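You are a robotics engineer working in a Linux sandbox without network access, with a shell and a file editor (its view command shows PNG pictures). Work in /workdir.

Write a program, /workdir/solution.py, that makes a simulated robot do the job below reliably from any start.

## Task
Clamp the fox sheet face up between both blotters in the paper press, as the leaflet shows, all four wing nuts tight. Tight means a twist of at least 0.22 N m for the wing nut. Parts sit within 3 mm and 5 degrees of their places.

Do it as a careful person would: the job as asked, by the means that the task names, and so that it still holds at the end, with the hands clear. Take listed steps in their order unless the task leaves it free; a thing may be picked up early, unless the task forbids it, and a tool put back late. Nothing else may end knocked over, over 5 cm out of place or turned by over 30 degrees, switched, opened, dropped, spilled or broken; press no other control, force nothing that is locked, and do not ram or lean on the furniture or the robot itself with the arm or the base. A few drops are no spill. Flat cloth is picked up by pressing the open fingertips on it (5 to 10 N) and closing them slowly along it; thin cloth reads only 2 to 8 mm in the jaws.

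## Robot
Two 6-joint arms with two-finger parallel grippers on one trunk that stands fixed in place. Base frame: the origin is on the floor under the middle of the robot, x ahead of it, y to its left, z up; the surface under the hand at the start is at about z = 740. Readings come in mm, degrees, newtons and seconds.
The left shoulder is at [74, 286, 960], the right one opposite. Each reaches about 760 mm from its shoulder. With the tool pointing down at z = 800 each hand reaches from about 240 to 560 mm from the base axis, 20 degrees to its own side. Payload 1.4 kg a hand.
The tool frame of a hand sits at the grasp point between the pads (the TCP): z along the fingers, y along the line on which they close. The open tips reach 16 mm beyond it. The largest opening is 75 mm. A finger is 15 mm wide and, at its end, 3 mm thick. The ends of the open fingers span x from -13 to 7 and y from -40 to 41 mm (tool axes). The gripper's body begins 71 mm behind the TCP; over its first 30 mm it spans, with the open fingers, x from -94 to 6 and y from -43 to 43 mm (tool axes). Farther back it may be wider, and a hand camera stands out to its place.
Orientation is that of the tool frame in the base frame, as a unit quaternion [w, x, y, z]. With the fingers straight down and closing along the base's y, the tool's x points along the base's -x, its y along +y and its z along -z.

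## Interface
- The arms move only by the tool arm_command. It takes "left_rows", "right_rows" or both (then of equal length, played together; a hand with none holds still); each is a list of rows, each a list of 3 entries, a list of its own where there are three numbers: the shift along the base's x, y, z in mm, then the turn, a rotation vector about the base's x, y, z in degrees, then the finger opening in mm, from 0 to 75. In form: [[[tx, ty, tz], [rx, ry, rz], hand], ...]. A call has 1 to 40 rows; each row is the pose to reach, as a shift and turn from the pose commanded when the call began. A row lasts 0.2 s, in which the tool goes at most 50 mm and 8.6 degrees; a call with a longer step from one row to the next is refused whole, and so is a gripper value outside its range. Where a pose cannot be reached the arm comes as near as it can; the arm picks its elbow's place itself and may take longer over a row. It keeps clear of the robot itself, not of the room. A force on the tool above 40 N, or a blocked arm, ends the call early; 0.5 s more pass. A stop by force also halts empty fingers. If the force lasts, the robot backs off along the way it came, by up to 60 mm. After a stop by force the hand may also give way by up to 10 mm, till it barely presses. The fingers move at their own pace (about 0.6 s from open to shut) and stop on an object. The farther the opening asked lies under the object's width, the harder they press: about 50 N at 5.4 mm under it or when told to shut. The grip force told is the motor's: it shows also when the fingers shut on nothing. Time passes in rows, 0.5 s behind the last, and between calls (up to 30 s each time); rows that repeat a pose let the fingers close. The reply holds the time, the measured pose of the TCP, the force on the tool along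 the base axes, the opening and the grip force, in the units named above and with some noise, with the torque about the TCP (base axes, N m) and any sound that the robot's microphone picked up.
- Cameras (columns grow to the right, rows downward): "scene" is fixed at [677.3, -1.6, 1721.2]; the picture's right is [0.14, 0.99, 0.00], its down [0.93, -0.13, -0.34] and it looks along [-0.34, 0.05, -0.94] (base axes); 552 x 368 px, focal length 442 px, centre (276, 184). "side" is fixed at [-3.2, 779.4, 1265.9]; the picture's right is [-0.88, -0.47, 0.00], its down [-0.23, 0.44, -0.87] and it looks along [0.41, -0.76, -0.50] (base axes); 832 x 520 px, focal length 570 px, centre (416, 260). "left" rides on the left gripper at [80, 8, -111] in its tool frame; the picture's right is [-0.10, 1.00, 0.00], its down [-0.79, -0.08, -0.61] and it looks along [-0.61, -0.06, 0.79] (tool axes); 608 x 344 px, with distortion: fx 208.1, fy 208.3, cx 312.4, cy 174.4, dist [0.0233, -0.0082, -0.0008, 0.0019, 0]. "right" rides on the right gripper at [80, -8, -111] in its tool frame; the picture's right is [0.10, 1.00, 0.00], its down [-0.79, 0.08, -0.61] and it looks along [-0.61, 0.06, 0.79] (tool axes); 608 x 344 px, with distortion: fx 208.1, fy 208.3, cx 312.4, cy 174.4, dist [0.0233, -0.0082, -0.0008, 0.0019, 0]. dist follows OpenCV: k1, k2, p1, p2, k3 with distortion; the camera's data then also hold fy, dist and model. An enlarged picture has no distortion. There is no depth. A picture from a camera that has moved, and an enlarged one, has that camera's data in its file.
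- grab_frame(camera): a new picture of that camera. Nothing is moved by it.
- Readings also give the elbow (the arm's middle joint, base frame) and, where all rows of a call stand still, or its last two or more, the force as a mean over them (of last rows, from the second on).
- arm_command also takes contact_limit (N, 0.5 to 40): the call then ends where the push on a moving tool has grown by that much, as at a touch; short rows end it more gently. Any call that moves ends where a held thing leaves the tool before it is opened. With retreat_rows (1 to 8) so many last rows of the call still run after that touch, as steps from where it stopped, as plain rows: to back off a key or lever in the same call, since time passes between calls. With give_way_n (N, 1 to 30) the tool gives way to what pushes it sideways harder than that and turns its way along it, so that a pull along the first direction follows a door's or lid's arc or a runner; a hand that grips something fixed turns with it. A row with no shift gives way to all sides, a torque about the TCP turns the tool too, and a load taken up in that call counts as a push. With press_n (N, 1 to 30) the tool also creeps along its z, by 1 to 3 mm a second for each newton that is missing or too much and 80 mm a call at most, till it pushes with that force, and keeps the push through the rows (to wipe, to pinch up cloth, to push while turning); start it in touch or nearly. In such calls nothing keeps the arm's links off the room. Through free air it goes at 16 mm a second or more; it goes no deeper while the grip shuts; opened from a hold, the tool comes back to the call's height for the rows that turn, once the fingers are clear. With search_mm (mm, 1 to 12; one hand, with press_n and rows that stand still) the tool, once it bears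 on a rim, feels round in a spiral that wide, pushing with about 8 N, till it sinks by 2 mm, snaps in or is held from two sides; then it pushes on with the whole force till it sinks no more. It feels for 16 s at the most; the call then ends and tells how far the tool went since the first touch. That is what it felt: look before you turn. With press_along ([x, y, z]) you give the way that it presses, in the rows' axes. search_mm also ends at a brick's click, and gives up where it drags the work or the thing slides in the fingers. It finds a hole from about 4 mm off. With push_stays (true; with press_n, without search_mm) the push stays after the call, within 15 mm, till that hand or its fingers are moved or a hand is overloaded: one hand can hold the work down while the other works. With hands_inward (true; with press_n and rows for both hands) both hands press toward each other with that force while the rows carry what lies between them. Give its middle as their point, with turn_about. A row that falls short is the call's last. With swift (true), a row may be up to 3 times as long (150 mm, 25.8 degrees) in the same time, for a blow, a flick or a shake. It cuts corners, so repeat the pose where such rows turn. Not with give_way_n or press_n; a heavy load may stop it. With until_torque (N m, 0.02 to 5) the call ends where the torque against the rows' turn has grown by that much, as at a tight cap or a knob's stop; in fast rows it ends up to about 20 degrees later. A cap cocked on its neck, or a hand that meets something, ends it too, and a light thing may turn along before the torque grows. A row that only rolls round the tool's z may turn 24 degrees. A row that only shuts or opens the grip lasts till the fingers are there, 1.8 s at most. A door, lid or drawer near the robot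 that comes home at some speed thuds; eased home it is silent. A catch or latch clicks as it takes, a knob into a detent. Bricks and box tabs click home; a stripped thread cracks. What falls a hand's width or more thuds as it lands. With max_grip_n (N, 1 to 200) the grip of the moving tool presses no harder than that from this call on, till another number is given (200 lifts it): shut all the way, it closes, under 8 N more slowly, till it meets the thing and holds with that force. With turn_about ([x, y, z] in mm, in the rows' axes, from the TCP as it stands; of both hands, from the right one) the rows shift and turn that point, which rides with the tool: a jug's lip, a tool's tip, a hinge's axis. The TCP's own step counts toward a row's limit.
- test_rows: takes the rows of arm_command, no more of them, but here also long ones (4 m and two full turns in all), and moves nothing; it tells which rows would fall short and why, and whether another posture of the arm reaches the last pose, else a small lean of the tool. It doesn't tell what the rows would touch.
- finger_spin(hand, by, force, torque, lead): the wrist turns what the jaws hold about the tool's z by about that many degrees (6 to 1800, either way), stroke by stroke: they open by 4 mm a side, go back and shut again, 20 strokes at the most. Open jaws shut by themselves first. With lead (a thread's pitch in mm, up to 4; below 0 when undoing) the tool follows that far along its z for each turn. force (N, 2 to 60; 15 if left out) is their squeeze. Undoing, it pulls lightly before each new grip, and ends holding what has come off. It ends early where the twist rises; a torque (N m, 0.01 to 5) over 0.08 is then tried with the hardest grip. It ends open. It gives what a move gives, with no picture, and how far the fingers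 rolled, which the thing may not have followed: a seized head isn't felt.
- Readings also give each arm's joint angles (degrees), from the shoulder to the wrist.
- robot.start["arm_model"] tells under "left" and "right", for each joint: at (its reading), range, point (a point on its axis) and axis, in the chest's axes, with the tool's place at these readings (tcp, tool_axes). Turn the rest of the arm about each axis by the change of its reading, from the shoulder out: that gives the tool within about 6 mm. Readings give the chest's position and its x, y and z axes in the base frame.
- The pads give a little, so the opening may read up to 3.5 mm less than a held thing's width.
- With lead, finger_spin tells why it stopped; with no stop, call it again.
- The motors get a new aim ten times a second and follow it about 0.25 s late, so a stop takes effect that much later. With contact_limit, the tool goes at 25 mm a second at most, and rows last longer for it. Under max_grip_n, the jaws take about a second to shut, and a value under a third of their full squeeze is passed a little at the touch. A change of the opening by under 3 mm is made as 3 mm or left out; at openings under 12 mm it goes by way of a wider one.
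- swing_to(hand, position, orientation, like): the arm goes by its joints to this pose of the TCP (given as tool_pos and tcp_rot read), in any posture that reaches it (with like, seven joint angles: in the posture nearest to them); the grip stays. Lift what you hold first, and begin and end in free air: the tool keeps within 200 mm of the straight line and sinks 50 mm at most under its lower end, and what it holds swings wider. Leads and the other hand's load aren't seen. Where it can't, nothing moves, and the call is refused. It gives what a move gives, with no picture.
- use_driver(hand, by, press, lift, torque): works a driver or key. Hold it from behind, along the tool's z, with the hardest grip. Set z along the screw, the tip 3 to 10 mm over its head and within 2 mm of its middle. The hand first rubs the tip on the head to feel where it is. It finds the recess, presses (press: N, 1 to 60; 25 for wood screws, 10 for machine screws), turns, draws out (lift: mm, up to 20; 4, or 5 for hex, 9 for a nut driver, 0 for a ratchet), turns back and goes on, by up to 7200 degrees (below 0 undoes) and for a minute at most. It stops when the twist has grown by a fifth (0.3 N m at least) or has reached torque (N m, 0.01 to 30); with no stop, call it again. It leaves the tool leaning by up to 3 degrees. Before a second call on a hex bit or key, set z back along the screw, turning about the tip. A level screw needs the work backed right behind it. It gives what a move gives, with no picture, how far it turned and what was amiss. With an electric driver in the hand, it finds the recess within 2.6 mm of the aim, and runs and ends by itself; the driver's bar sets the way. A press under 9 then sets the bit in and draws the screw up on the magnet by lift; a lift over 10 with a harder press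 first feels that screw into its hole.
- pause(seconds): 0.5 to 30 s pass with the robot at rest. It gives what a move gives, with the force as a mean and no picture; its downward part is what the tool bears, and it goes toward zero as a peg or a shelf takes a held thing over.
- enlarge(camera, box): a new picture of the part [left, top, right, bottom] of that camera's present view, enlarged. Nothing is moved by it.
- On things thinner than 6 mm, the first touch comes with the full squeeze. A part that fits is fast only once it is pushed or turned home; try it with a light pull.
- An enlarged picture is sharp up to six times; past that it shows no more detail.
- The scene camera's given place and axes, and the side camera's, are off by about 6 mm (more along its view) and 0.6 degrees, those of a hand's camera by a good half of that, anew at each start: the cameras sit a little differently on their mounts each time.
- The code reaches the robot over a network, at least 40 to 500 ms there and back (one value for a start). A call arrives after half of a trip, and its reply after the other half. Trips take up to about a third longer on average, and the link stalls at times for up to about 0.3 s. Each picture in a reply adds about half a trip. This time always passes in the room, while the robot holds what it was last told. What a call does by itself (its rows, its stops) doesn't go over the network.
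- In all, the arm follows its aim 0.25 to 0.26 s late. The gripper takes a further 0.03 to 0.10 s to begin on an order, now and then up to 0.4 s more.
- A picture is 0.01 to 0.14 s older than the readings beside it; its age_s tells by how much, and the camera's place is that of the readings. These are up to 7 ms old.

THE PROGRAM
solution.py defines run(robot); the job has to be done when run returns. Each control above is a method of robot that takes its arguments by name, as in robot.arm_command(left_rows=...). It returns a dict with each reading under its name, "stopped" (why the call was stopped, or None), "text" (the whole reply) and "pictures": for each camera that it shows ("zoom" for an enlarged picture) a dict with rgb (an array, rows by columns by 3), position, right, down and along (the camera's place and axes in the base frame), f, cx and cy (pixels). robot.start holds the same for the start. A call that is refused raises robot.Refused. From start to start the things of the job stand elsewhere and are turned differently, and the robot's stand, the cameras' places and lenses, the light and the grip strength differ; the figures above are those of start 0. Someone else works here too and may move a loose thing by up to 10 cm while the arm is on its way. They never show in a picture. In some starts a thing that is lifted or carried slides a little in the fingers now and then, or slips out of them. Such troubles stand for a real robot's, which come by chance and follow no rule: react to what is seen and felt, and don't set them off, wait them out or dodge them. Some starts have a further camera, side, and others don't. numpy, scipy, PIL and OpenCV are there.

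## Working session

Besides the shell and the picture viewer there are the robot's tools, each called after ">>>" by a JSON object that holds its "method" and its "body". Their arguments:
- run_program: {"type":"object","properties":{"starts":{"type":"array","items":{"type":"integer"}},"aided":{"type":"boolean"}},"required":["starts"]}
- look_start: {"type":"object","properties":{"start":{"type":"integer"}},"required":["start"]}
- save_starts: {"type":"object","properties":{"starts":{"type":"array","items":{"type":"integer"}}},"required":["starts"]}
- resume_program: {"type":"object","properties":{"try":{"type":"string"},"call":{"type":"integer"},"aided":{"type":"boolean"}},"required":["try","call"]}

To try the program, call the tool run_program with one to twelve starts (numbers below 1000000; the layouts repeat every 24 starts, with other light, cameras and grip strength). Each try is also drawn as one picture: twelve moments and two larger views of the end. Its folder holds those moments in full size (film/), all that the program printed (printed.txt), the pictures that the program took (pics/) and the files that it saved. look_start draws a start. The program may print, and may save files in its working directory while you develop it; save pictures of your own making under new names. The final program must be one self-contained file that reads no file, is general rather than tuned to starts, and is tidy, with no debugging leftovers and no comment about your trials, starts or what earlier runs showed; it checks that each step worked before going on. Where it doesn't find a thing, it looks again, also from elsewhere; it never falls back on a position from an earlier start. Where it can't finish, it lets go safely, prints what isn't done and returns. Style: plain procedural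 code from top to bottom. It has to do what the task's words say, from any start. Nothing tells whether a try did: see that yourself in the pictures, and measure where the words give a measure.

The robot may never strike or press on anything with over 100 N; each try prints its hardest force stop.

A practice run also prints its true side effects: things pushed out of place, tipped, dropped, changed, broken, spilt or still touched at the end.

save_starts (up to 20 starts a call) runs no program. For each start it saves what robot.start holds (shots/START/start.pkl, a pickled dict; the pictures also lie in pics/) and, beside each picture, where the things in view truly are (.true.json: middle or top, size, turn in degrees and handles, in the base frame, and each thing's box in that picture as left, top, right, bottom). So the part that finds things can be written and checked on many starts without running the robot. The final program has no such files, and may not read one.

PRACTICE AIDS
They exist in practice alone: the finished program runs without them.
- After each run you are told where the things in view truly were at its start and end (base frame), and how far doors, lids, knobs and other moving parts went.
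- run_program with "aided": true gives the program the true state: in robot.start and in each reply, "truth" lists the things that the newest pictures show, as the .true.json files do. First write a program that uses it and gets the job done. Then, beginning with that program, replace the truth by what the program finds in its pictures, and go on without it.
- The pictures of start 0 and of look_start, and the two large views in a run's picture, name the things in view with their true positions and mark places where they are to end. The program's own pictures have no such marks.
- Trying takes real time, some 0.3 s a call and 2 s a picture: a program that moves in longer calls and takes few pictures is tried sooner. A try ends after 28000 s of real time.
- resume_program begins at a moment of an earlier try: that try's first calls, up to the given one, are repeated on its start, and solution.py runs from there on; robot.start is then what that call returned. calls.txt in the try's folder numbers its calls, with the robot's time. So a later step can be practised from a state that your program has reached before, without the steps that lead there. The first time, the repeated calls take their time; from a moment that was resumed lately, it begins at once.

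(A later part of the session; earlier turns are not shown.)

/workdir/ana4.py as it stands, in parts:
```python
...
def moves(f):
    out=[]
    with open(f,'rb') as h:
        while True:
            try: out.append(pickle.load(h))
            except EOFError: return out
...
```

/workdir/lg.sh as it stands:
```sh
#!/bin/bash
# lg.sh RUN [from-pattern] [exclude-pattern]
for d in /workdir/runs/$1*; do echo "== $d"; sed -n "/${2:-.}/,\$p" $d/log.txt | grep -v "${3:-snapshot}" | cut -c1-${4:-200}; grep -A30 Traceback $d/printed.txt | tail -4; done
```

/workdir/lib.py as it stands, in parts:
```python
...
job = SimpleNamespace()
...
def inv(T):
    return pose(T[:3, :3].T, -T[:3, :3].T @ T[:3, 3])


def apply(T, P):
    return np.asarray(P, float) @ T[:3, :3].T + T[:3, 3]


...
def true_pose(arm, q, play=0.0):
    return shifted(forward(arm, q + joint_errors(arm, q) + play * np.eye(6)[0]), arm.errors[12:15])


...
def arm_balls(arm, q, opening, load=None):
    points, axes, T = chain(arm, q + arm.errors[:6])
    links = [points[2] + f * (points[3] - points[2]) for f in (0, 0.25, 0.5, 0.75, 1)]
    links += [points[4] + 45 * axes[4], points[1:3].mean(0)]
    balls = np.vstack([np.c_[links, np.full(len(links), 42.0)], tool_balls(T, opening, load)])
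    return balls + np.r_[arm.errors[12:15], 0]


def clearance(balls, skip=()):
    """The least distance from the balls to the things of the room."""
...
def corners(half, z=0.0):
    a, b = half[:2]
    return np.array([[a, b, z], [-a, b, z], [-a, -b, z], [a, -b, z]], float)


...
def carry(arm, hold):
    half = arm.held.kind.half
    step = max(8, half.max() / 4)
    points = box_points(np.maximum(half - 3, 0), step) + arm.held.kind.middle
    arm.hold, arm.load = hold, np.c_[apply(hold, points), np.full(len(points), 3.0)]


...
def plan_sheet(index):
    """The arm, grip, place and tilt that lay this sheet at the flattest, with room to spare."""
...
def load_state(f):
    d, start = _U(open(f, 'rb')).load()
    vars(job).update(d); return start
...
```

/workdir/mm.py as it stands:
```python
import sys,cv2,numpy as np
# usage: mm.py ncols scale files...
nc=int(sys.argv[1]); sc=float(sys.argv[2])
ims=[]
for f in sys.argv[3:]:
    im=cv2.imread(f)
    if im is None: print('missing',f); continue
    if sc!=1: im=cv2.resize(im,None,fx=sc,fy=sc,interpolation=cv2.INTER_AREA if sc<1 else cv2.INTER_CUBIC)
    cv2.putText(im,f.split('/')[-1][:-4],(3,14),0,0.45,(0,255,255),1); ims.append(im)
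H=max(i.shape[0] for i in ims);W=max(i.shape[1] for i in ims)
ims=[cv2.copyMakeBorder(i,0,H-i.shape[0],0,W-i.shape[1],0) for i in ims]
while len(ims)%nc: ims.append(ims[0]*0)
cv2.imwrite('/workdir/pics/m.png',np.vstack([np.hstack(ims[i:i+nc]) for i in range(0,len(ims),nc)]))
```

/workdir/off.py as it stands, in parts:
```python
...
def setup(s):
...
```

>>> {"method": "run_program", "body": {"starts": [0,8,22], "aided": true}}

```text
start 0: the program ran to its end; ended at 373 s after 252 calls; force stops 0; side effects: none; picture: runs/021_start0/film.png
truly, at the start (base frame, mm): press base middle [503.0, 34.0, 776.0], turned -87.0 degrees; blotter middle [483.0, -158.0, 815.0], turned 90.0 degrees; fox sheet middle [483.0, -111.0, 805.0], turned -90.0 degrees; blotter middle [483.0, -208.0, 815.0], turned 90.0 degrees; press plate middle [469.0, 273.0, 767.0], turned -3.0 degrees; spacer washer middle [349.0, 74.0, 752.0], turned 48.0 degrees; spacer washer middle [344.0, 22.0, 752.0], turned -143.0 degrees; spacer washer middle [281.0, 168.0, 752.0], turned 123.0 degrees; spacer washer middle [295.0, 432.0, 752.0], turned 133.0 degrees; wing nut middle [342.0, -73.0, 756.0], turned 87.0 degrees; wing nut middle [326.0, -122.0, 758.0], turned 175.0 degrees; wing nut middle [326.0, -184.0, 758.0], turned -170.0 degrees; wing nut middle [326.0, -246.0, 758.0], turned -155.0 degrees; press drawing board middle [438.0, 100.0, 744.0], turned -90.0 degrees; sheet holder middle [483.0, -160.0, 762.0], turned -90.0 degrees
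truly, at the end (base frame, mm): press base middle [503.0, 34.0, 776.0], turned -87.0 degrees; blotter middle [505.0, 33.0, 771.0], turned -87.0 degrees; fox sheet middle [502.0, 35.0, 772.0], turned -87.0 degrees; blotter middle [504.0, 36.0, 774.0], turned -87.0 degrees; press plate middle [469.0, 273.0, 767.0], turned -3.0 degrees; spacer washer middle [349.0, 74.0, 752.0], turned 48.0 degrees; spacer washer middle [344.0, 22.0, 752.0], turned -143.0 degrees; spacer washer middle [281.0, 168.0, 752.0], turned 123.0 degrees; spacer washer middle [295.0, 432.0, 752.0], turned 133.0 degrees; wing nut middle [342.0, -75.0, 756.0], turned 87.0 degrees; wing nut middle [326.0, -122.0, 758.0], turned 175.0 degrees; wing nut middle [326.0, -184.0, 758.0], turned -170.0 degrees; wing nut middle [326.0, -246.0, 758.0], turned -155.0 degrees; folded shirt middle [403.0, -645.0, 771.0], turned -89.0 degrees; folded shirt middle [413.0, -641.0, 750.0], turned -91.0 degrees

start 8: the program crashed; ended at 173 s after 144 calls; force stops 0; side effects: none; picture: runs/021_start8/film.png
truly, at the start (base frame, mm): press base middle [558.0, 200.0, 776.0], turned -90.0 degrees; blotter middle [583.0, -58.0, 815.0], turned 90.0 degrees; fox sheet middle [583.0, -11.0, 805.0], turned -90.0 degrees; blotter middle [583.0, -108.0, 815.0], turned 90.0 degrees; press plate middle [573.0, 455.0, 767.0], turned -90.0 degrees; spacer washer middle [413.0, 586.0, 752.0], turned -165.0 degrees; spacer washer middle [395.0, 281.0, 752.0], turned 165.0 degrees; spacer washer middle [489.0, 329.0, 752.0], turned 115.0 degrees; spacer washer middle [382.0, 441.0, 752.0], turned 9.0 degrees; wing nut middle [405.0, 55.0, 756.0], turned 138.0 degrees; wing nut middle [412.0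, -34.0, 756.0], turned 92.0 degrees; wing nut middle [426.0, -84.0, 758.0], turned -170.0 degrees; wing nut middle [426.0, -146.0, 758.0], turned -155.0 degrees; folded shirt middle [503.0, -544.0, 771.0], turned -89.0 degrees; folded shirt middle [513.0, -540.0, 750.0], turned -91.0 degrees; press drawing board middle [538.0, 200.0, 744.0], turned -90.0 degrees
truly, at the end (base frame, mm): press base middle [558.0, 203.0, 776.0], turned -90.0 degrees; blotter middle [557.0, 200.0, 771.0], turned -89.0 degrees; fox sheet middle [602.0, 38.0, 805.0], turned -84.0 degrees; blotter middle [614.0, -61.0, 815.0], turned -84.0 degrees; press plate middle [573.0, 455.0, 767.0], turned -90.0 degrees; spacer washer middle [413.0, 586.0, 752.0], turned -165.0 degrees; spacer washer middle [395.0, 281.0, 752.0], turned 165.0 degrees; spacer washer middle [489.0, 329.0, 752.0], turned 115.0 degrees; spacer washer middle [382.0, 441.0, 752.0], turned 9.0 degrees; wing nut middle [407.0, 54.0, 756.0], turned 138.0 degrees; wing nut middle [412.0, -36.0, 756.0], turned 92.0 degrees; wing nut middle [426.0, -84.0, 758.0], turned -170.0 degrees; wing nut middle [426.0, -146.0, 758.0], turned -155.0 degrees; press drawing board middle [538.0, 200.0, 744.0], turned -90.0 degrees; sheet holder middle [605.0, -10.0, 762.0], turned -84.0 degrees; leaflet middle [835.0, 197.0, 873.0], turned -91.0 degrees
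Traceback (most recent call last):
  File "solution.py", line 1509, in run
    lay_sheet(arm,place,tilt);snapshot('touch%d'%i)
    ~~~~~~~~~^^^^^^^^^^^^^^^^
  File "solution.py", line 1317, in lay_sheet
    see_held_sheet(arm)
    ~~~~~~~~~~~~~~^^^^^
  File "solution.py", line 1308, in see_held_sheet
    raise Trouble("the sheet is not in the hand as it was")
<run_path>.Trouble: the sheet is not in the hand as it was

start 22: the program crashed; ended at 299 s after 267 calls; force stops 0; side effects: press base is still touched; picture: runs/021_start22/film.png
truly, at the start (base frame, mm): press base middle [433.0, 144.0, 776.0], turned 179.0 degrees; blotter middle [483.0, -108.0, 815.0], turned 90.0 degrees; fox sheet middle [483.0, -61.0, 805.0], turned -90.0 degrees; blotter middle [483.0, -158.0, 815.0], turned 90.0 degrees; press plate middle [498.0, 431.0, 767.0], turned -170.0 degrees; spacer washer middle [325.0, 481.0, 752.0], turned -121.0 degrees; spacer washer middle [351.0, 336.0, 752.0], turned 56.0 degrees; spacer washer middle [300.0, 223.0, 752.0], turned -87.0 degrees; spacer washer middle [274.0, 388.0, 750.0], turned 90.0 degrees; wing nut middle [334.0, -38.0, 756.0], turned -6.0 degrees; wing nut middle [326.0, -72.0, 758.0], turned 175.0 degrees; wing nut middle [326.0, -134.0, 758.0], turned -170.0 degrees; wing nut middle [326.0, -180.0, 756.0], turned -162.0 degrees; press drawing board middle [438.0, 150.0, 744.0], turned -90.0 degrees; folded shirt middle [403.0, -595.0, 771.0], turned -89.0 degrees; folded shirt middle [413.0, -590.0, 750.0], turned -91.0 degrees
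truly, at the end (base frame, mm): press base middle [433.0, 144.0, 776.0], turned 179.0 degrees; blotter middle [431.0, 144.0, 771.0], turned -174.0 degrees; fox sheet middle [433.0, 145.0, 772.0], turned -179.0 degrees; blotter middle [438.0, 141.0, 774.0], turned -178.0 degrees; press plate middle [498.0, 431.0, 767.0], turned -170.0 degrees; spacer washer middle [325.0, 481.0, 752.0], turned -121.0 degrees; spacer washer middle [351.0, 336.0, 752.0], turned 56.0 degrees; spacer washer middle [300.0, 223.0, 752.0], turned -87.0 degrees; spacer washer middle [274.0, 388.0, 750.0], turned 90.0 degrees; wing nut middle [337.0, -39.0, 756.0], turned -6.0 degrees; wing nut middle [326.0, -72.0, 758.0], turned 175.0 degrees; wing nut middle [326.0, -134.0, 758.0], turned -170.0 degrees; wing nut middle [328.0, -179.0, 756.0], turned -163.0 degrees; press drawing board middle [438.0, 150.0, 744.0], turned -90.0 degrees; leaflet middle [732.0, 150.0, 873.0], turned -90.0 degrees; sheet holder middle [483.0, -109.0, 762.0], turned -90.0 degrees
Traceback (most recent call last):
  File "solution.py", line 1513, in run
    true_up(i)
    ~~~~~~~^^^
  File "solution.py", line 1420, in true_up
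    nudge_sheet(index, int(np.argmax(np.abs(offset[:2]))))
    ~~~~~~~~~~~^^^^^^^^^^^^^^^^^^^^^^^^^^^^^^^^^^^^^^^^^^^
  File "solution.py", line 1403, in nudge_sheet
    left = sign * sheet_offset(index, 6)[axis]
                  ~~~~~~~~~~~~^^^^^^^^^^
  File "solution.py", line 1363, in sheet_offset
    raise Trouble("a sheet is not on the base")
<run_path>.Trouble: a sheet is not on the base
```

```bash
cd /workdir && ./lg.sh 021 'snapshot cal' 'snapshot\|_held\|gap\|bear'
```

```text
== /workdir/runs/021_start0
[78 #49] PLAN right 60 [-0.21 -0.98  0.  ]
[84 #51] 024_sheet [ 0.2   1.32 -0.08  0.14 -0.03  0.11] 0.92
[106 #69] touch [-0.13  1.95  0.6   0.87 -0.06 -0.22] [2.3 1.6 1.2]
[118 #73] TRUE [('blo', [-1.0, 17.0, -5.0], -1.0)]
[118 #74] 029_laid 0 [-1.15 16.7  -0.78] 0.88
[118 #74] nudge with left [ 0.  0. -1.] [-1.   -0.07  0.  ] [ 0.07 -1.   -0.  ]
[130 #81] 030_laid 0 [-1.   16.85 -0.78] 0.93
[130 #81] nudge 0.55 [ 1.13 -0.47 -0.82 -0.1  -0.32  0.03] [ 0.1 -1.5  4.1]
[131 #83] 031_laid 0 [-0.85 16.85 -0.78] 0.93
[131 #83] nudge 0.47 [ 0.83 -0.42 -1.02 -0.1  -0.33  0.13] [-1.1  0.   3.4]
[133 #85] 032_laid 0 [-0.85 16.85 -0.78] 0.93
[133 #85] nudge 1.34 [ 0.51 -1.31 -0.98 -0.11 -0.1   0.14] [-2.1  0.9  3.2]
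[135 #87] 033_laid 0 [-0.85 16.85 -0.78] 0.93
[135 #87] nudge 2.72 [ 0.77 -2.67 -0.91  0.23  0.13  0.24] [-3.1  2.1  2.6]
[136 #89] 034_laid 0 [-0.85 16.85 -0.78] 0.92
[136 #89] nudge 5.22 [ 1.74 -5.12 -0.79  0.46  0.37  0.35] [-2.9  1.5  2. ]
[138 #91] 035_laid 0 [-0.85 15.55 -0.78] 0.90
[138 #91] nudge 8.09 [ 2.6  -7.93 -0.91  0.71  0.26  0.34] [-1.9  3.   2. ]
[140 #93] 036_laid 0 [-0.7  12.25 -0.78] 0.88
[140 #93] nudge 11.36 [  3.57 -11.14  -0.64   0.97   0.15   0.33] [-1.7  2.4  1.6]
[141 #95] 037_laid 0 [-0.7   8.55 -0.69] 0.90
[141 #95] nudge 14.83 [  4.82 -14.53  -0.64   1.12  -0.2    0.33] [-2.2  2.2  2.4]
[143 #97] 038_laid 0 [-0.7  4.7 -0.6] 0.91
[143 #97] nudge 18.80 [  5.8  -18.44  -0.31   1.15  -0.32   0.33] [-2.4  1.3  1.7]
[144 #99] 039_laid 0 [-0.7   2.15 -0.51] 0.90
[144 #99] nudge 21.18 [  6.46 -20.78  -0.13   1.27  -0.32   0.33] [-2.2  1.8  1. ]
[146 #101] 040_laid 0 [-0.7  -0.15 -0.6 ] 0.84
[146 #101] nudge 22.93 [  6.21 -22.55   0.06   1.28  -0.33   0.33] [-1.5  1.8  1.8]
[154 #104] TRUE [('blo', [0.0, -1.0, -5.0], 0.0)]
[154 #105] 041_laid 0 [-0.7  -1.45 -0.33] 0.90
[154 #105] PLAN right 32 [-0.21 -0.98  0.  ]
[159 #107] 042_sheet [-0.46  1.35  1.36 -0.48 -0.38  0.37] 0.87
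[186 #130] touch [ 1.15 -0.   -0.32  0.09 -0.32 -0.17] [-1.4 -0.7  1. ]
[196 #134] TRUE [('blo', [0.0, -1.0, -5.0], 0.0), ('fox', [2.0, 1.0, -4.0], 0.0)]
[196 #135] 047_laid 1 [1.85 1.   0.09] 0.99
[196 #135] nudge with left [ 0.36 -0.19 -0.91] [-0.93 -0.1  -0.35] [-1.   -0.07 -0.  ]
[209 #142] 048_laid 1 [1.85 1.15 0.09] 0.99
[209 #142] nudge -0.45 [ 0.45  0.   -2.62 -0.26  0.14  0.01] [-0.7  0.5  1.6]
[210 #144] 049_laid 1 [1.85 1.   0.09] 0.99
[210 #144] nudge -0.29 [ 0.34 -0.65 -2.74 -0.46 -0.34  0.04] [ 1.3 -0.2  4.1]
[212 #146] 050_laid 1 [1.85 1.   0.09] 0.99
[212 #146] nudge 0.20 [-0.14 -0.76 -2.75 -0.67 -0.82  0.06] [1.7 0.1 4. ]
[213 #148] 051_laid 1 [2. 1. 0.] 0.99
[213 #148] nudge 1.06 [-1.01 -0.75 -2.56 -1.   -1.34 -0.06] [2.3 0.6 4.1]
[214 #150] 052_laid 1 [1.85 1.   0.09] 0.99
[214 #150] nudge 1.25 [-1.21 -0.66 -2.43 -1.   -1.8   0.12] [2.2 0.1 3.9]
[216 #152] 053_laid 1 [1.85 1.   0.09] 0.99
[216 #152] nudge 1.16 [-1.1  -0.86 -2.51 -1.1  -2.13  0.25] [ 2.7 -0.2  2.8]
[217 #154] 054_laid 1 [1.85 1.   0.  ] 0.99
[217 #154] nudge 1.64 [-1.57 -0.96 -2.67 -1.19 -2.51  0.16] [2.1 0.9 4.3]
[219 #156] 055_laid 1 [1.85 1.   0.  ] 0.99
[219 #156] nudge 2.26 [-2.2  -0.85 -2.69 -1.33 -2.64  0.27] [ 3.2 -0.4  3. ]
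[220 #158] 056_laid 1 [1.7  0.85 0.  ] 0.99
[220 #158] nudge 2.71 [-2.65 -0.95 -2.31 -1.19 -2.97  0.33] [ 2.8 -0.1  1.7]
[222 #160] 057_laid 1 [1.7  0.85 0.  ] 1.00
[222 #160] nudge 3.02 [-2.93 -1.44 -2.41 -1.19 -2.98  0.33] [3.5 0.  2.1]
[223 #162] 058_laid 1 [-2.3   0.85 -0.09] 0.97
[223 #162] nudge 6.91 [-6.76 -2.45 -1.79 -1.2  -2.78  0.3 ] [ 2.9 -1.5  2.8]
[232 #165] TRUE [('blo', [0.0, -1.0, -5.0], 0.0), ('fox', [-3.0, 1.0, -4.0], 0.0)]
[232 #166] 059_laid 1 [-2.85  0.7   0.  ] 0.99
[232 #166] nudge with left [ 0.  0. -1.] [-0.07  1.    0.  ] [1.   0.07 0.  ]
[242 #171] 060_laid 1 [-2.85  0.7   0.  ] 0.99
[242 #171] nudge 0.41 [ 0.45 -0.55  0.47 -0.22 -0.05  0.06] [ 0.3 -0.5  5.1]
[243 #173] 061_laid 1 [-2.85  0.7   0.  ] 0.99
[243 #173] nudge 0.46 [ 0.48 -0.15  0.3  -0.06 -0.04  0.08] [-2.6  1.6  3.8]
[245 #175] 062_laid 1 [-2.85  0.7   0.  ] 0.99
[245 #175] nudge 0.67 [ 0.71 -0.52  0.76  0.15  0.39 -0.04] [-2.1  0.8  3.6]
[246 #177] 063_laid 1 [-2.7  0.7  0. ] 0.99
[246 #177] nudge 1.22 [ 1.26 -0.51  1.07  0.62  0.73 -0.05] [-1.9  2.1  2.3]
[248 #179] 064_laid 1 [-1.7  0.7  0. ] 0.99
[248 #179] nudge 3.52 [ 3.57 -0.64  0.42  0.53  0.83 -0.14] [-1.8  1.4  2.3]
[249 #181] 065_laid 1 [-1.15  0.7   0.09] 0.99
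[249 #181] nudge 4.80 [ 4.83 -0.24  0.5   0.53  0.84 -0.14] [-2.1  0.9  1.6]
[250 #183] 066_laid 1 [-0.7   0.7   0.09] 0.99
[250 #183] nudge 5.87 [ 5.91 -0.33  0.39  0.53  0.85 -0.14] [-3.   0.7  2.3]
[259 #186] TRUE [('blo', [2.0, -1.0, -5.0], 0.0), ('fox', [-1.0, 1.0, -4.0], 0.0)]
[259 #187] 067_laid 1 [-0.7  0.7  0. ] 0.99
[259 #187] PLAN right 24 [-0.21 -0.98  0.  ]
[264 #189] 068_sheet [ 0.17 -0.01 -0.1  -0.54  0.04  0.34] 0.87
[281 #201] touch [ 0.8   0.24 -1.4   0.75 -0.24 -0.1 ] [-1.5  0.  -0.1]
[291 #205] TRUE [('blo', [2.0, -1.0, -5.0], 0.0), ('blo', [1.0, 2.0, -2.0], 0.0), ('fox', [-1.0, 1.0, -4.0], 0.0)]
[291 #206] 073_laid 2 [ 0.7   2.15 -0.51] 0.90
[291 #206] nudge with left [ 0.  0. -1.] [-1.   -0.07  0.  ] [ 0.07 -1.   -0.  ]
[304 #214] 074_laid 2 [ 1.   -1.85 -0.18] 0.88
[304 #214] nudge -0.05 [-0.06  0.04 -1.02  0.05 -0.01 -0.07] [0.4 0.1 4.5]
[312 #217] TRUE [('blo', [2.0, -1.0, -5.0], 0.0), ('blo', [1.0, 2.0, -2.0], 0.0), ('fox', [-1.0, 1.0, -4.0], 0.0)]
[312 #218] 075_laid 2 [ 0.7   2.15 -0.45] 0.89
[312 #218] nudge with left [ 0.  0. -1.] [-1.   -0.07  0.  ] [ 0.07 -1.   -0.  ]
[323 #224] 076_laid 2 [ 1.   -1.85 -0.12] 0.89
[323 #224] nudge 0.08 [-0.09 -0.08 -1.07 -0.17 -0.13 -0.04] [0.5 0.6 3.7]
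[331 #227] TRUE [('blo', [2.0, -1.0, -5.0], 0.0), ('blo', [1.0, 2.0, -2.0], 0.0), ('fox', [-1.0, 1.0, -4.0], 0.0)]
[331 #228] 077_laid 2 [ 0.7   2.15 -0.45] 0.90
[331 #228] nudge with left [ 0.  0. -1.] [-1.   -0.07  0.  ] [ 0.07 -1.   -0.  ]
[344 #236] settle gave up [-1.37 -0.09  0.42  0.04  0.23  0.05]
[347 #239] 078_laid 2 [ 1.   -1.85 -0.12] 0.89
[347 #239] nudge -0.16 [-0.17  0.14 -0.72 -0.06  0.09  0.1 ] [1.5 0.  6. ]
[354 #242] TRUE [('blo', [2.0, -1.0, -5.0], 0.0), ('blo', [1.0, 2.0, -2.0], 0.0), ('fox', [-1.0, 1.0, -4.0], 0.0)]
[354 #243] 079_laid 2 [ 0.7   2.15 -0.45] 0.91
[354 #243] nudge with left [ 0.  0. -1.] [-1.   -0.07  0.  ] [ 0.07 -1.   -0.  ]
[365 #249] 080_laid 2 [ 1.   -1.85 -0.12] 0.89
[365 #249] nudge 0.23 [ 0.39 -0.2  -1.19 -0.04 -0.25  0.06] [0.4 0.7 5.2]
[372 #252] TRUE [('blo', [2.0, -1.0, -5.0], 0.0), ('blo', [1.0, 2.0, -2.0], 0.0), ('fox', [-1.0, 1.0, -4.0], 0.0)]
== /workdir/runs/021_start22
[65 #52] PLAN right 24 [-0.21 -0.98  0.  ]
[70 #54] 027_sheet [-0.66 -0.22 -0.26  0.69  0.02  0.98] 0.69
[91 #73] touch [ 1.06 -0.39  3.12 -0.5  -1.79  0.05] [-1.1 -1.2  0.3]
[102 #77] TRUE [('blo', [11.0, -3.0, -5.0], 2.0)]
[102 #78] 032_laid 0 [ -3.   -10.7    1.98] 0.93
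[102 #78] nudge with left [ 0.  0. -1.] [0.01 1.   0.  ] [-1.    0.01  0.  ]
[111 #83] 033_laid 0 [ -2.7  -11.     1.89] 0.75
[111 #83] nudge 0.89 [-0.9  -0.7  -0.85 -0.06  0.12 -0.05] [1.1 0.7 3.6]
[112 #85] 034_laid 0 [ -2.7  -10.85   1.89] 0.73
[112 #85] nudge 0.87 [-0.87 -0.62 -0.95 -0.14 -0.13 -0.04] [ 0.9 -1.9  4.6]
[113 #87] 035_laid 0 [ -2.7  -10.85   1.89] 0.74
[113 #87] nudge 1.32 [-1.33 -0.65 -0.75 -0.2  -0.85 -0.16] [ 1.8 -1.3  4.6]
[114 #89] 036_laid 0 [ -2.7  -10.85   1.89] 0.73
[114 #89] nudge 2.22 [-2.23 -0.9  -0.65 -0.34 -1.82 -0.16] [ 2.5 -1.2  4.6]
[115 #91] 037_laid 0 [ -2.7  -10.85   1.89] 0.73
[115 #91] nudge 3.11 [-3.11 -0.76 -0.54 -0.49 -2.63 -0.23] [ 2.7 -1.4  4.8]
[116 #93] 038_laid 0 [ -2.7  -10.85   1.89] 0.71
[116 #93] nudge 4.25 [-4.26 -0.84 -0.72 -0.48 -3.11 -0.4 ] [ 2.6 -0.1  2.5]
[118 #95] 039_laid 0 [ -2.7  -10.85   1.89] 0.71
[118 #95] nudge 6.57 [-6.58 -0.44 -0.58 -0.31 -3.44 -0.48] [ 1.  -1.1  3. ]
[119 #97] 040_laid 0 [-2.4  -8.85  1.89] 0.70
[119 #97] nudge 9.51 [-9.51  0.17 -0.44 -0.47 -3.61 -0.4 ] [ 2.7 -0.6  3.1]
[120 #99] 041_laid 0 [-2.25 -5.    1.71] 0.71
[120 #99] nudge 13.31 [-13.31   0.76  -0.77  -0.39  -3.7   -0.4 ] [ 2. -1.  3.]
[121 #101] 042_laid 0 [-2.1  -2.    1.62] 0.70
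[121 #101] nudge 16.40 [-16.4    0.65  -0.61  -0.31  -3.79  -0.4 ] [ 4.2 -0.9  4.2]
[122 #103] 043_laid 0 [-2.1 -0.3  1.8] 0.66
[122 #103] nudge 17.79 [-17.79   0.55  -0.39  -0.22  -3.87  -0.4 ] [ 3.  -1.3  4.4]
[129 #106] TRUE [('blo', [0.0, -2.0, -5.0], 2.0)]
[129 #107] 044_laid 0 [-2.25 -0.3   1.71] 0.90
[129 #107] nudge with left [ 0.  0. -1.] [-1.    0.01  0.  ] [0.01 1.   0.  ]
[138 #112] 045_laid 0 [-2.25 -0.45  1.89] 0.82
[138 #112] nudge -0.15 [-0.12 -0.15 -0.77 -0.04  0.07 -0.01] [-0.1  0.6  4.3]
[139 #114] 046_laid 0 [-2.25 -0.45  1.89] 0.81
[139 #114] nudge -0.19 [-0.01 -0.19 -0.58 -0.05  0.07 -0.06] [ 0.7 -0.3  4.1]
[140 #116] 047_laid 0 [-2.25 -0.45  1.89] 0.81
[140 #116] nudge -0.05 [-0.38 -0.05 -0.5  -0.38 -0.27 -0.17] [ 1.8 -1.3  5.6]
[140 #118] 048_laid 0 [-2.25 -0.45  1.89] 0.81
[140 #118] nudge 0.96 [-0.55  0.96 -0.93 -0.95 -0.38 -0.05] [-0.4 -1.2  2.1]
[142 #120] 049_laid 0 [-2.25 -0.45  1.89] 0.81
[142 #120] nudge 1.45 [-0.08  1.45 -0.58 -1.53 -0.27 -0.04] [ 1.6 -2.4  5. ]
[142 #122] 050_laid 0 [-2.25 -0.45  1.89] 0.81
[142 #122] nudge 1.55 [-0.3   1.56 -0.29 -1.64 -0.39  0.07] [ 1.2 -1.5  4. ]
[143 #124] 051_laid 0 [-2.25 -0.45  1.89] 0.80
[143 #124] nudge 1.86 [-0.14  1.86 -0.33 -2.1  -0.5   0.08] [ 1.3 -2.   5.2]
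[144 #126] 052_laid 0 [-2.25 -0.45  1.89] 0.81
[144 #126] nudge 3.05 [-0.16  3.05 -0.62 -2.22 -0.39  0.08] [ 1.3 -2.8  3.9]
[145 #128] 053_laid 0 [-2.25 -0.45  1.89] 0.80
[145 #128] nudge 4.43 [-0.28  4.43 -0.62 -2.45 -0.27  0.08] [ 2.  -2.3  3.9]
[146 #130] 054_laid 0 [-2.25 -0.45  1.89] 0.79
[146 #130] nudge 5.33 [-0.2   5.33 -0.72 -2.57 -0.27  0.08] [ 1.3 -1.6  4.7]
[147 #132] 055_laid 0 [-1.95 -0.45  1.89] 0.80
[147 #132] nudge 6.02 [-0.3   6.02 -0.71 -2.57 -0.27 -0.03] [ 1.9 -2.3  4.3]
[148 #134] 056_laid 0 [-1.65 -0.45  1.89] 0.79
[148 #134] nudge 6.52 [-0.31  6.52 -0.7  -2.57 -0.27 -0.03] [ 0.4 -3.7  3.8]
[149 #136] 057_laid 0 [ 0.5  -0.6   1.98] 0.77
[149 #136] nudge 8.41 [-0.35  8.41 -0.71 -2.8  -0.38 -0.03] [ 1.4 -2.7  3. ]
[156 #139] TRUE [('blo', [0.0, 1.0, -5.0], 2.0)]
[156 #140] 058_laid 0 [ 0.8  -0.45  1.71] 0.87
[156 #140] PLAN left 36 [-0.59 -0.81  0.  ]
[162 #142] 059_sheet [ 0.29  6.06  0.48 -0.36  0.05  0.69] 0.80
[180 #158] settle gave up [-1.55  0.85 -1.39  0.31  0.46 -0.06]
[182 #161] touch [ 3.73 -2.18  4.75 -0.28 -1.39 -0.17] [-0.8  0.2  2.5]
[192 #165] TRUE [('blo', [-4.0, 2.0, -5.0], 7.0), ('fox', [-2.0, 4.0, -4.0], 2.0)]
[192 #166] 064_laid 1 [4.  2.  1.8] 0.97
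[192 #166] nudge with left [ 0.  0. -1.] [-1.    0.01  0.  ] [-0.01 -1.   -0.  ]
[202 #174] settle gave up [ 0.34  0.15 -1.89 -0.35 -0.27  0.35]
[204 #177] 065_laid 1 [4.  2.  1.8] 0.99
[204 #177] nudge -0.29 [ 2.41  0.27 -0.58  0.24 -0.19 -0.27] [0.8 0.  3.7]
[205 #179] 066_laid 1 [3.85 2.   1.8 ] 0.99
[205 #179] nudge -0.00 [ 2.56 -0.01 -0.78  0.24 -0.2  -0.11] [ 0.7 -0.2  5. ]
[206 #181] 067_laid 1 [3.85 2.   1.8 ] 0.99
[206 #181] nudge 0.69 [ 2.37 -0.71 -0.58  0.36 -0.2   0.23] [1.  0.6 4. ]
[207 #183] 068_laid 1 [3.55 2.15 1.8 ] 0.99
[207 #183] nudge 1.17 [ 2.08 -1.19 -0.75  0.82 -0.31  0.23] [1.1 0.1 5.6]
[208 #185] 069_laid 1 [3.4  2.15 1.8 ] 0.99
[208 #185] nudge 2.05 [ 2.11 -2.07 -0.62  1.28 -0.31  0.23] [-0.9  2.4  3.9]
[209 #187] 070_laid 1 [2.55 2.3  1.71] 0.99
[209 #187] nudge 3.23 [ 1.93 -3.24 -0.7   1.63 -0.42  0.11] [1.  1.8 4.3]
[210 #189] 071_laid 1 [0.7  2.75 1.71] 0.99
[210 #189] nudge 5.01 [ 1.46 -5.02 -0.9   1.64 -0.43  0.11] [0.3 1.3 4.8]
[216 #192] TRUE [('blo', [-5.0, -1.0, -5.0], 6.0), ('fox', [-3.0, 1.0, -4.0], 2.0)]
[216 #193] 072_laid 1 [0.7  2.75 1.71] 0.98
[216 #193] nudge with left [ 0.  0. -1.] [0.01 1.   0.  ] [ 1.   -0.01 -0.  ]
[229 #203] 073_laid 1 [0.7  2.75 1.71] 0.90
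[229 #203] nudge 0.70 [ 0.7  -0.46 -0.14 -0.1   0.08 -0.05] [ 0.  -1.5  4.4]
[230 #205] 074_laid 1 [0.7  2.75 1.71] 0.90
[230 #205] nudge 0.92 [ 0.91 -0.37  0.06  0.14  0.32 -0.  ] [-2.1 -0.5  5.8]
[230 #207] 075_laid 1 [0.7  2.6  1.71] 0.91
[230 #207] nudge 1.07 [ 1.07 -0.7   0.15  0.21  0.57  0.03] [-2.2  1.   4.6]
[231 #209] 076_laid 1 [0.7  2.45 1.71] 0.90
[231 #209] nudge 1.45 [ 1.45 -0.37 -0.04  0.37  0.73  0.01] [-0.8  0.2  5.2]
[232 #211] 077_laid 1 [0.7  2.45 1.71] 0.90
[232 #211] nudge 1.79 [ 1.79 -0.26 -0.03  0.61  0.97 -0.15] [-2.4  0.   5.4]
[233 #213] 078_laid 1 [0.7  2.15 1.71] 0.91
[233 #213] nudge 2.21 [ 2.21 -0.32 -0.33  0.84  1.54  0.01] [-2.6  0.1  5.6]
[234 #215] 079_laid 1 [0.7 2.  1.8] 0.90
[234 #215] nudge 2.64 [ 2.63 -0.34 -0.44  1.    1.86  0.01] [-2.6 -0.3  5.3]
[235 #217] 080_laid 1 [0.85 1.7  1.71] 0.90
[235 #217] nudge 2.93 [ 2.93 -0.43 -0.15  0.91  1.94  0.01] [-3.   0.2  5.3]
[236 #219] 081_laid 1 [0.85 0.85 1.8 ] 0.88
[236 #219] nudge 3.82 [ 3.82 -0.14 -0.26  0.91  2.11  0.01] [-3.1 -0.5  5. ]
[237 #221] 082_laid 1 [1.   0.55 1.8 ] 0.89
[237 #221] nudge 4.32 [ 4.32 -0.05 -0.27  0.99  2.19  0.01] [-2.9 -0.2  5.1]
[244 #224] TRUE [('blo', [-2.0, 0.0, -5.0], 7.0), ('fox', [0.0, 1.0, -4.0], 2.0)]
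[244 #225] 083_laid 1 [1.15 0.25 1.71] 0.98
[244 #225] PLAN right 24 [-0.21 -0.98  0.  ]
[249 #227] 084_sheet [ 0.    1.52 -0.04  0.11  0.01  0.24] 0.43
[270 #245] settle gave up [-0.01  0.71  0.48 -0.45  0.48  0.04]
[276 #253] settle gave up [-0.55  0.36  0.44  0.4  -0.22 -0.2 ]
[279 #256] touch [ 1.9  -0.28  2.5  -0.26 -0.35  0.03] [-0.9 -1.5  0.5]
[289 #260] TRUE [('blo', [-2.0, 0.0, -5.0], 7.0), ('blo', [5.0, -3.0, -2.0], 3.0), ('fox', [0.0, 1.0, -4.0], 2.0)]
[289 #261] 089_laid 2 [-3.3  -4.45  2.4 ] 0.55
[289 #261] nudge with left [ 0.  0. -1.] [0.01 1.   0.  ] [-1.    0.01  0.  ]
[299 #267] 090_laid 2 [-3.   -0.85  2.43] 0.24
                  ~~~~~~~~~~~~^^^^^^^^^^
  File "solution.py", line 1363, in sheet_offset
    raise Trouble("a sheet is not on the base")
<run_path>.Trouble: a sheet is not on the base
== /workdir/runs/021_start8
[62 #53] PLAN right 32 [-0.59 -0.81  0.  ]
[65 #55] 028_sheet [-2.66 -0.51 -1.17  0.98  0.16  0.24] 0.92
[87 #75] settle gave up [-1.5  -1.6  -5.5  -0.72  0.77  0.04]
[88 #78] touch [ 1.71  4.66 10.6   1.09 -1.18  0.55] [-3.1 -1.1  4.3]
[101 #82] TRUE [('blo', [4.0, 3.0, -5.0], 1.0), ('blo', [56.0, -264.0, 39.0], 6.0), ('fox', [44.0, -165.0, 29.0], 6.0)]
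[101 #83] 033_laid 0 [4.15 6.3  0.69] 0.91
[101 #83] nudge with left [ 0.  0. -1.] [0. 1. 0.] [-0. -1. -0.]
[110 #88] 034_laid 0 [4.15 6.45 0.69] 0.96
[110 #88] nudge -0.01 [ 0.07  0.01 -0.16 -0.05  0.08  0.04] [-1.2 -0.4  3.6]
[111 #90] 035_laid 0 [4.15 6.45 0.78] 0.97
[111 #90] nudge 1.33 [-0.05 -1.33 -0.29  0.12  0.22  0.1 ] [-2.6  0.5  3.3]
[112 #92] 036_laid 0 [4.15 6.45 0.78] 0.95
[112 #92] nudge 1.81 [-0.12 -1.81 -0.32  0.53  0.12  0.26] [-2.   1.8  2. ]
[114 #94] 037_laid 0 [4.15 5.3  0.69] 0.95
[114 #94] nudge 4.06 [-0.05 -4.06 -0.22  0.95  0.16  0.25] [-2.5  1.   3.7]
[114 #96] 038_laid 0 [4.   1.75 0.87] 0.90
[114 #96] nudge 7.76 [-0.62 -7.76 -0.01  1.13 -0.03  0.16] [-1.2  1.7  2.5]
[116 #98] 039_laid 0 [4.15 0.9  0.6 ] 0.92
[116 #98] nudge 8.36 [-0.11 -8.36 -0.11  1.13 -0.03  0.24] [-0.4  1.8  1.7]
[117 #100] 040_laid 0 [ 4.  -0.1  0.6] 0.94
[117 #100] nudge 9.72 [-0.59 -9.72 -0.07  1.3  -0.05  0.24] [-1.5  1.7  2.1]
[125 #103] TRUE [('blo', [4.0, -3.0, -5.0], 1.0), ('blo', [56.0, -264.0, 39.0], 6.0), ('fox', [44.0, -165.0, 29.0], 6.0)]
[125 #104] 041_laid 0 [ 4.   -0.25  0.6 ] 0.98
[125 #104] nudge with left [ 0.4  -0.07 -0.91] [ 0.02  1.   -0.07] [-1.  0. -0.]
[135 #110] 042_laid 0 [4.   0.2  0.78] 0.48
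[135 #110] nudge -1.31 [ 1.31 -0.71 -0.24 -0.07 -0.39  0.01] [ 1.5 -1.4  3.3]
[136 #112] 043_laid 0 [ 4.15 -0.1   0.51] 0.47
[136 #112] nudge -1.16 [ 1.16 -0.77 -0.42 -0.24 -1.07 -0.08] [ 1.1 -0.5  3.6]
[137 #114] 044_laid 0 [ 4.15 -0.1   0.51] 0.46
[137 #114] nudge -0.80 [ 0.79 -0.25 -0.37 -0.34 -1.81  0.08] [ 1.9 -0.8  3.2]
[138 #116] 045_laid 0 [ 4.15 -0.1   0.51] 0.47
[138 #116] nudge -0.39 [ 0.39  0.01 -0.2  -0.52 -2.8   0.03] [ 2.3 -0.9  3. ]
[140 #118] 046_laid 0 [ 4.15 -0.1   0.51] 0.45
[140 #118] nudge 1.31 [-1.31  0.61 -0.39 -0.62 -3.24  0.15] [2.3 0.3 1.9]
[141 #120] 047_laid 0 [ 4.15 -0.1   0.51] 0.46
[141 #120] nudge 3.91 [-3.91  0.77 -0.28 -0.51 -3.33  0.01] [ 2.7 -0.5  2.7]
[142 #122] 048_laid 0 [ 1.55 -0.65  1.38] 0.46
[142 #122] nudge 7.42 [-7.42  1.63 -0.33 -0.43 -3.23  0.1 ] [ 2.6 -0.5  1.3]
[143 #124] 049_laid 0 [ 0.85 -0.65  1.29] 0.50
[143 #124] nudge 8.62 [-8.62  1.55 -0.43 -0.43 -3.24  0.1 ] [3.4 0.1 2.1]
[144 #126] 050_laid 0 [-1.15 -0.2   1.47] 0.45
[144 #126] nudge 10.13 [-10.12   2.07  -0.22  -0.35  -3.32   0.12] [2.1 0.2 2.1]
[152 #129] TRUE [('blo', [-1.0, -3.0, -5.0], 1.0), ('blo', [56.0, -264.0, 39.0], 6.0), ('fox', [44.0, -165.0, 29.0], 6.0)]
[152 #130] 051_laid 0 [-1.15 -0.5   1.38] 0.94
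[152 #130] PLAN right 24 [-0.59 -0.81  0.  ]
[158 #132] 052_sheet [-0.91 -9.79 -0.51  0.47 -0.02  0.82] 0.48
    ~~~~~~~~~~~~~~^^^^^
  File "solution.py", line 1308, in see_held_sheet
    raise Trouble("the sheet is not in the hand as it was")
<run_path>.Trouble: the sheet is not in the hand as it was
```

View /workdir/runs/021_start8/film.png

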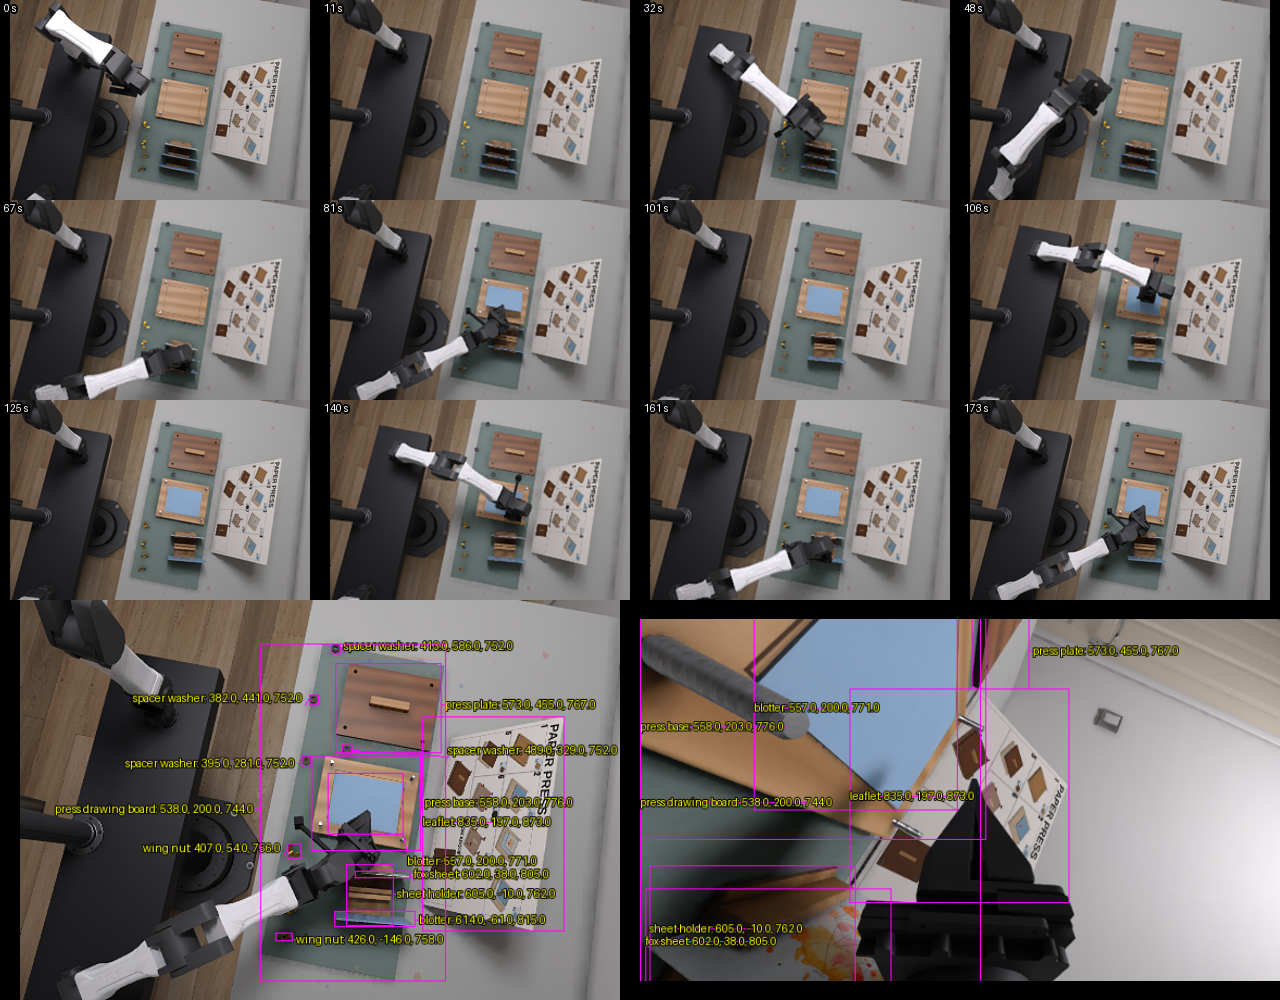

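```bash
cd /workdir && python3 mm.py 4 0.65 runs/021_start8/dbg/0{28,29,30,32}*.jpg runs/021_start22/dbg/0{28,31,59,60,61,63,64,89}*.jpg; grep '_held' runs/021_start8/log.txt runs/021_start22/log.txt | cut -d: -f2 | head -20
```

```text
[76 #62] 029_held [ 1.83 -0.38 -0.   -1.56  0.51 -0.15] 0.97
[81 #68] 030_held [-0.03  0.78 -0.    0.29  0.05  0.09] 0.97
[87 #76] 031_held [ 0.43  0.06 -0.   -0.07 -0.38  0.04] 0.99
[88 #78] 032_held [ 0.49  0.48 -0.    0.22 -0.04 -0.15] 0.99
[172 #144] 053_held [ 1.11  3.05  0.    0.11 -0.14 -2.1 ] 0.25
[80 #60] 028_held [ 9.4   0.41 -0.    0.48  0.43  1.51] 0.81
[84 #65] 029_held [ 3.03 -1.07 -0.   -0.27  0.4  -0.28] 0.85
[89 #71] 030_held [ 0.81 -0.33 -0.   -0.02 -1.65 -0.2 ] 0.91
[91 #73] 031_held [-0.11 -0.45 -0.   -0.2  -0.9   0.08] 0.94
[172 #148] 060_held [-0.1   4.11 -0.   -0.36 -0.16  0.09] 0.98
[174 #151] 061_held [-1.33 -1.35 -0.   -0.46  0.29 -0.15] 0.89
[180 #159] 062_held [ 0.1  -0.61 -0.    0.26 -0.2  -0.25] 0.95
[182 #161] 063_held [ 0.2   0.39 -0.    0.14 -0.05  0.15] 0.96
[264 #238] 085_held [ 0.74 -0.93 -0.   -0.04  0.15  0.67] 0.96
[270 #246] 086_held [ 2.94 -1.46 -0.   -0.56  0.36 -0.33] 0.91
[276 #254] 087_held [ 4.42 -0.42 -0.   -0.15  0.38  0.28] 0.91
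[279 #256] 088_held [ 0.65  0.41 -0.   -0.07 -0.22  0.11] 0.88
```

View /workdir/pics/m.png

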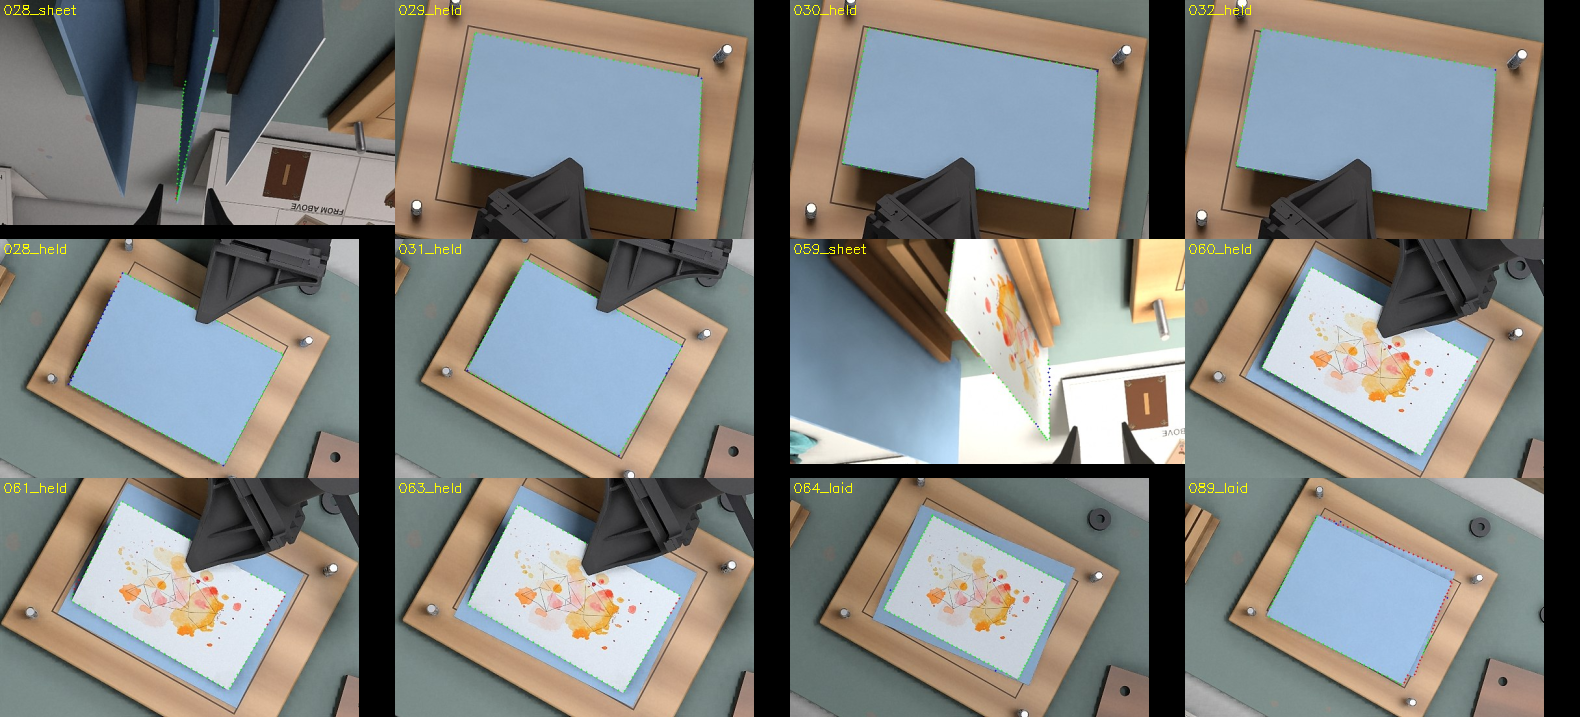

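```bash
cd /workdir && python3 mm.py 4 0.7 runs/021_start22/dbg/08[5-8]*.jpg; cat > t4.py <<'E'
from off import *
import ana4
setup(8);load_state('runs/021_start8/state_cal.pkl')
M=ana4.moves('runs/021_start8/moves.pkl')
R=job.arms[1]
sh=job.sheets[0];arm,grip,place,tilt=plan_sheet(0);sh.state='held';R.held=sh;carry(R,inv(grip))
n=0
for name,C,q,held,F,Mo,gap,opt in M:
    if held and n<2:
        n+=1
        for c in C:
            S=true_pose(R,c)@R.hold;P=apply(S,corners(sh.kind.half))
            print(P[2].round(),P[3].round(),round(clearance(arm_balls(R,c,0,R.load)),1))
E
python3 t4.py
```

```text
666
[660. -70. 743.] [494. -70. 745.] -11.2
[661. -70. 747.] [495. -70. 749.] -7.9
[663. -69. 757.] [497. -69. 757.] -16.7
[665. -68. 766.] [499. -68. 765.] -9.0
[665. -68. 775.] [500. -68. 774.] -0.3
[665. -68. 784.] [499. -68. 783.] 8.6
[664. -69. 792.] [498. -69. 792.] 17.5
[662. -70. 796.] [496. -70. 797.] 22.0
[662. -70. 796.] [496. -70. 797.] 22.0
[641. -81. 805.] [475. -80. 816.] 32.2
[ 599. -102.  825.] [ 435. -101.  853.] 11.9
[ 578. -102.  835.] [416. -99. 869.] 11.8
[600. -58. 825.] [436. -53. 851.] 30.0
[619. -14. 819.] [454.  -7. 838.] 2.4
[634.  30. 817.] [468.  39. 830.] 39.1
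[645.  73. 819.] [479.  83. 828.] 40.8
[652. 115. 825.] [486. 125. 830.] 22.9
[653. 155. 835.] [488. 165. 838.] 47.2
[649. 193. 848.] [484. 200. 850.] 80.6
[640. 227. 865.] [474. 231. 866.] 71.8
[634. 248. 857.] [468. 248. 858.] 57.1
[639. 253. 814.] [473. 253. 815.] 19.6
[640. 254. 793.] [474. 255. 793.] 12.4
```

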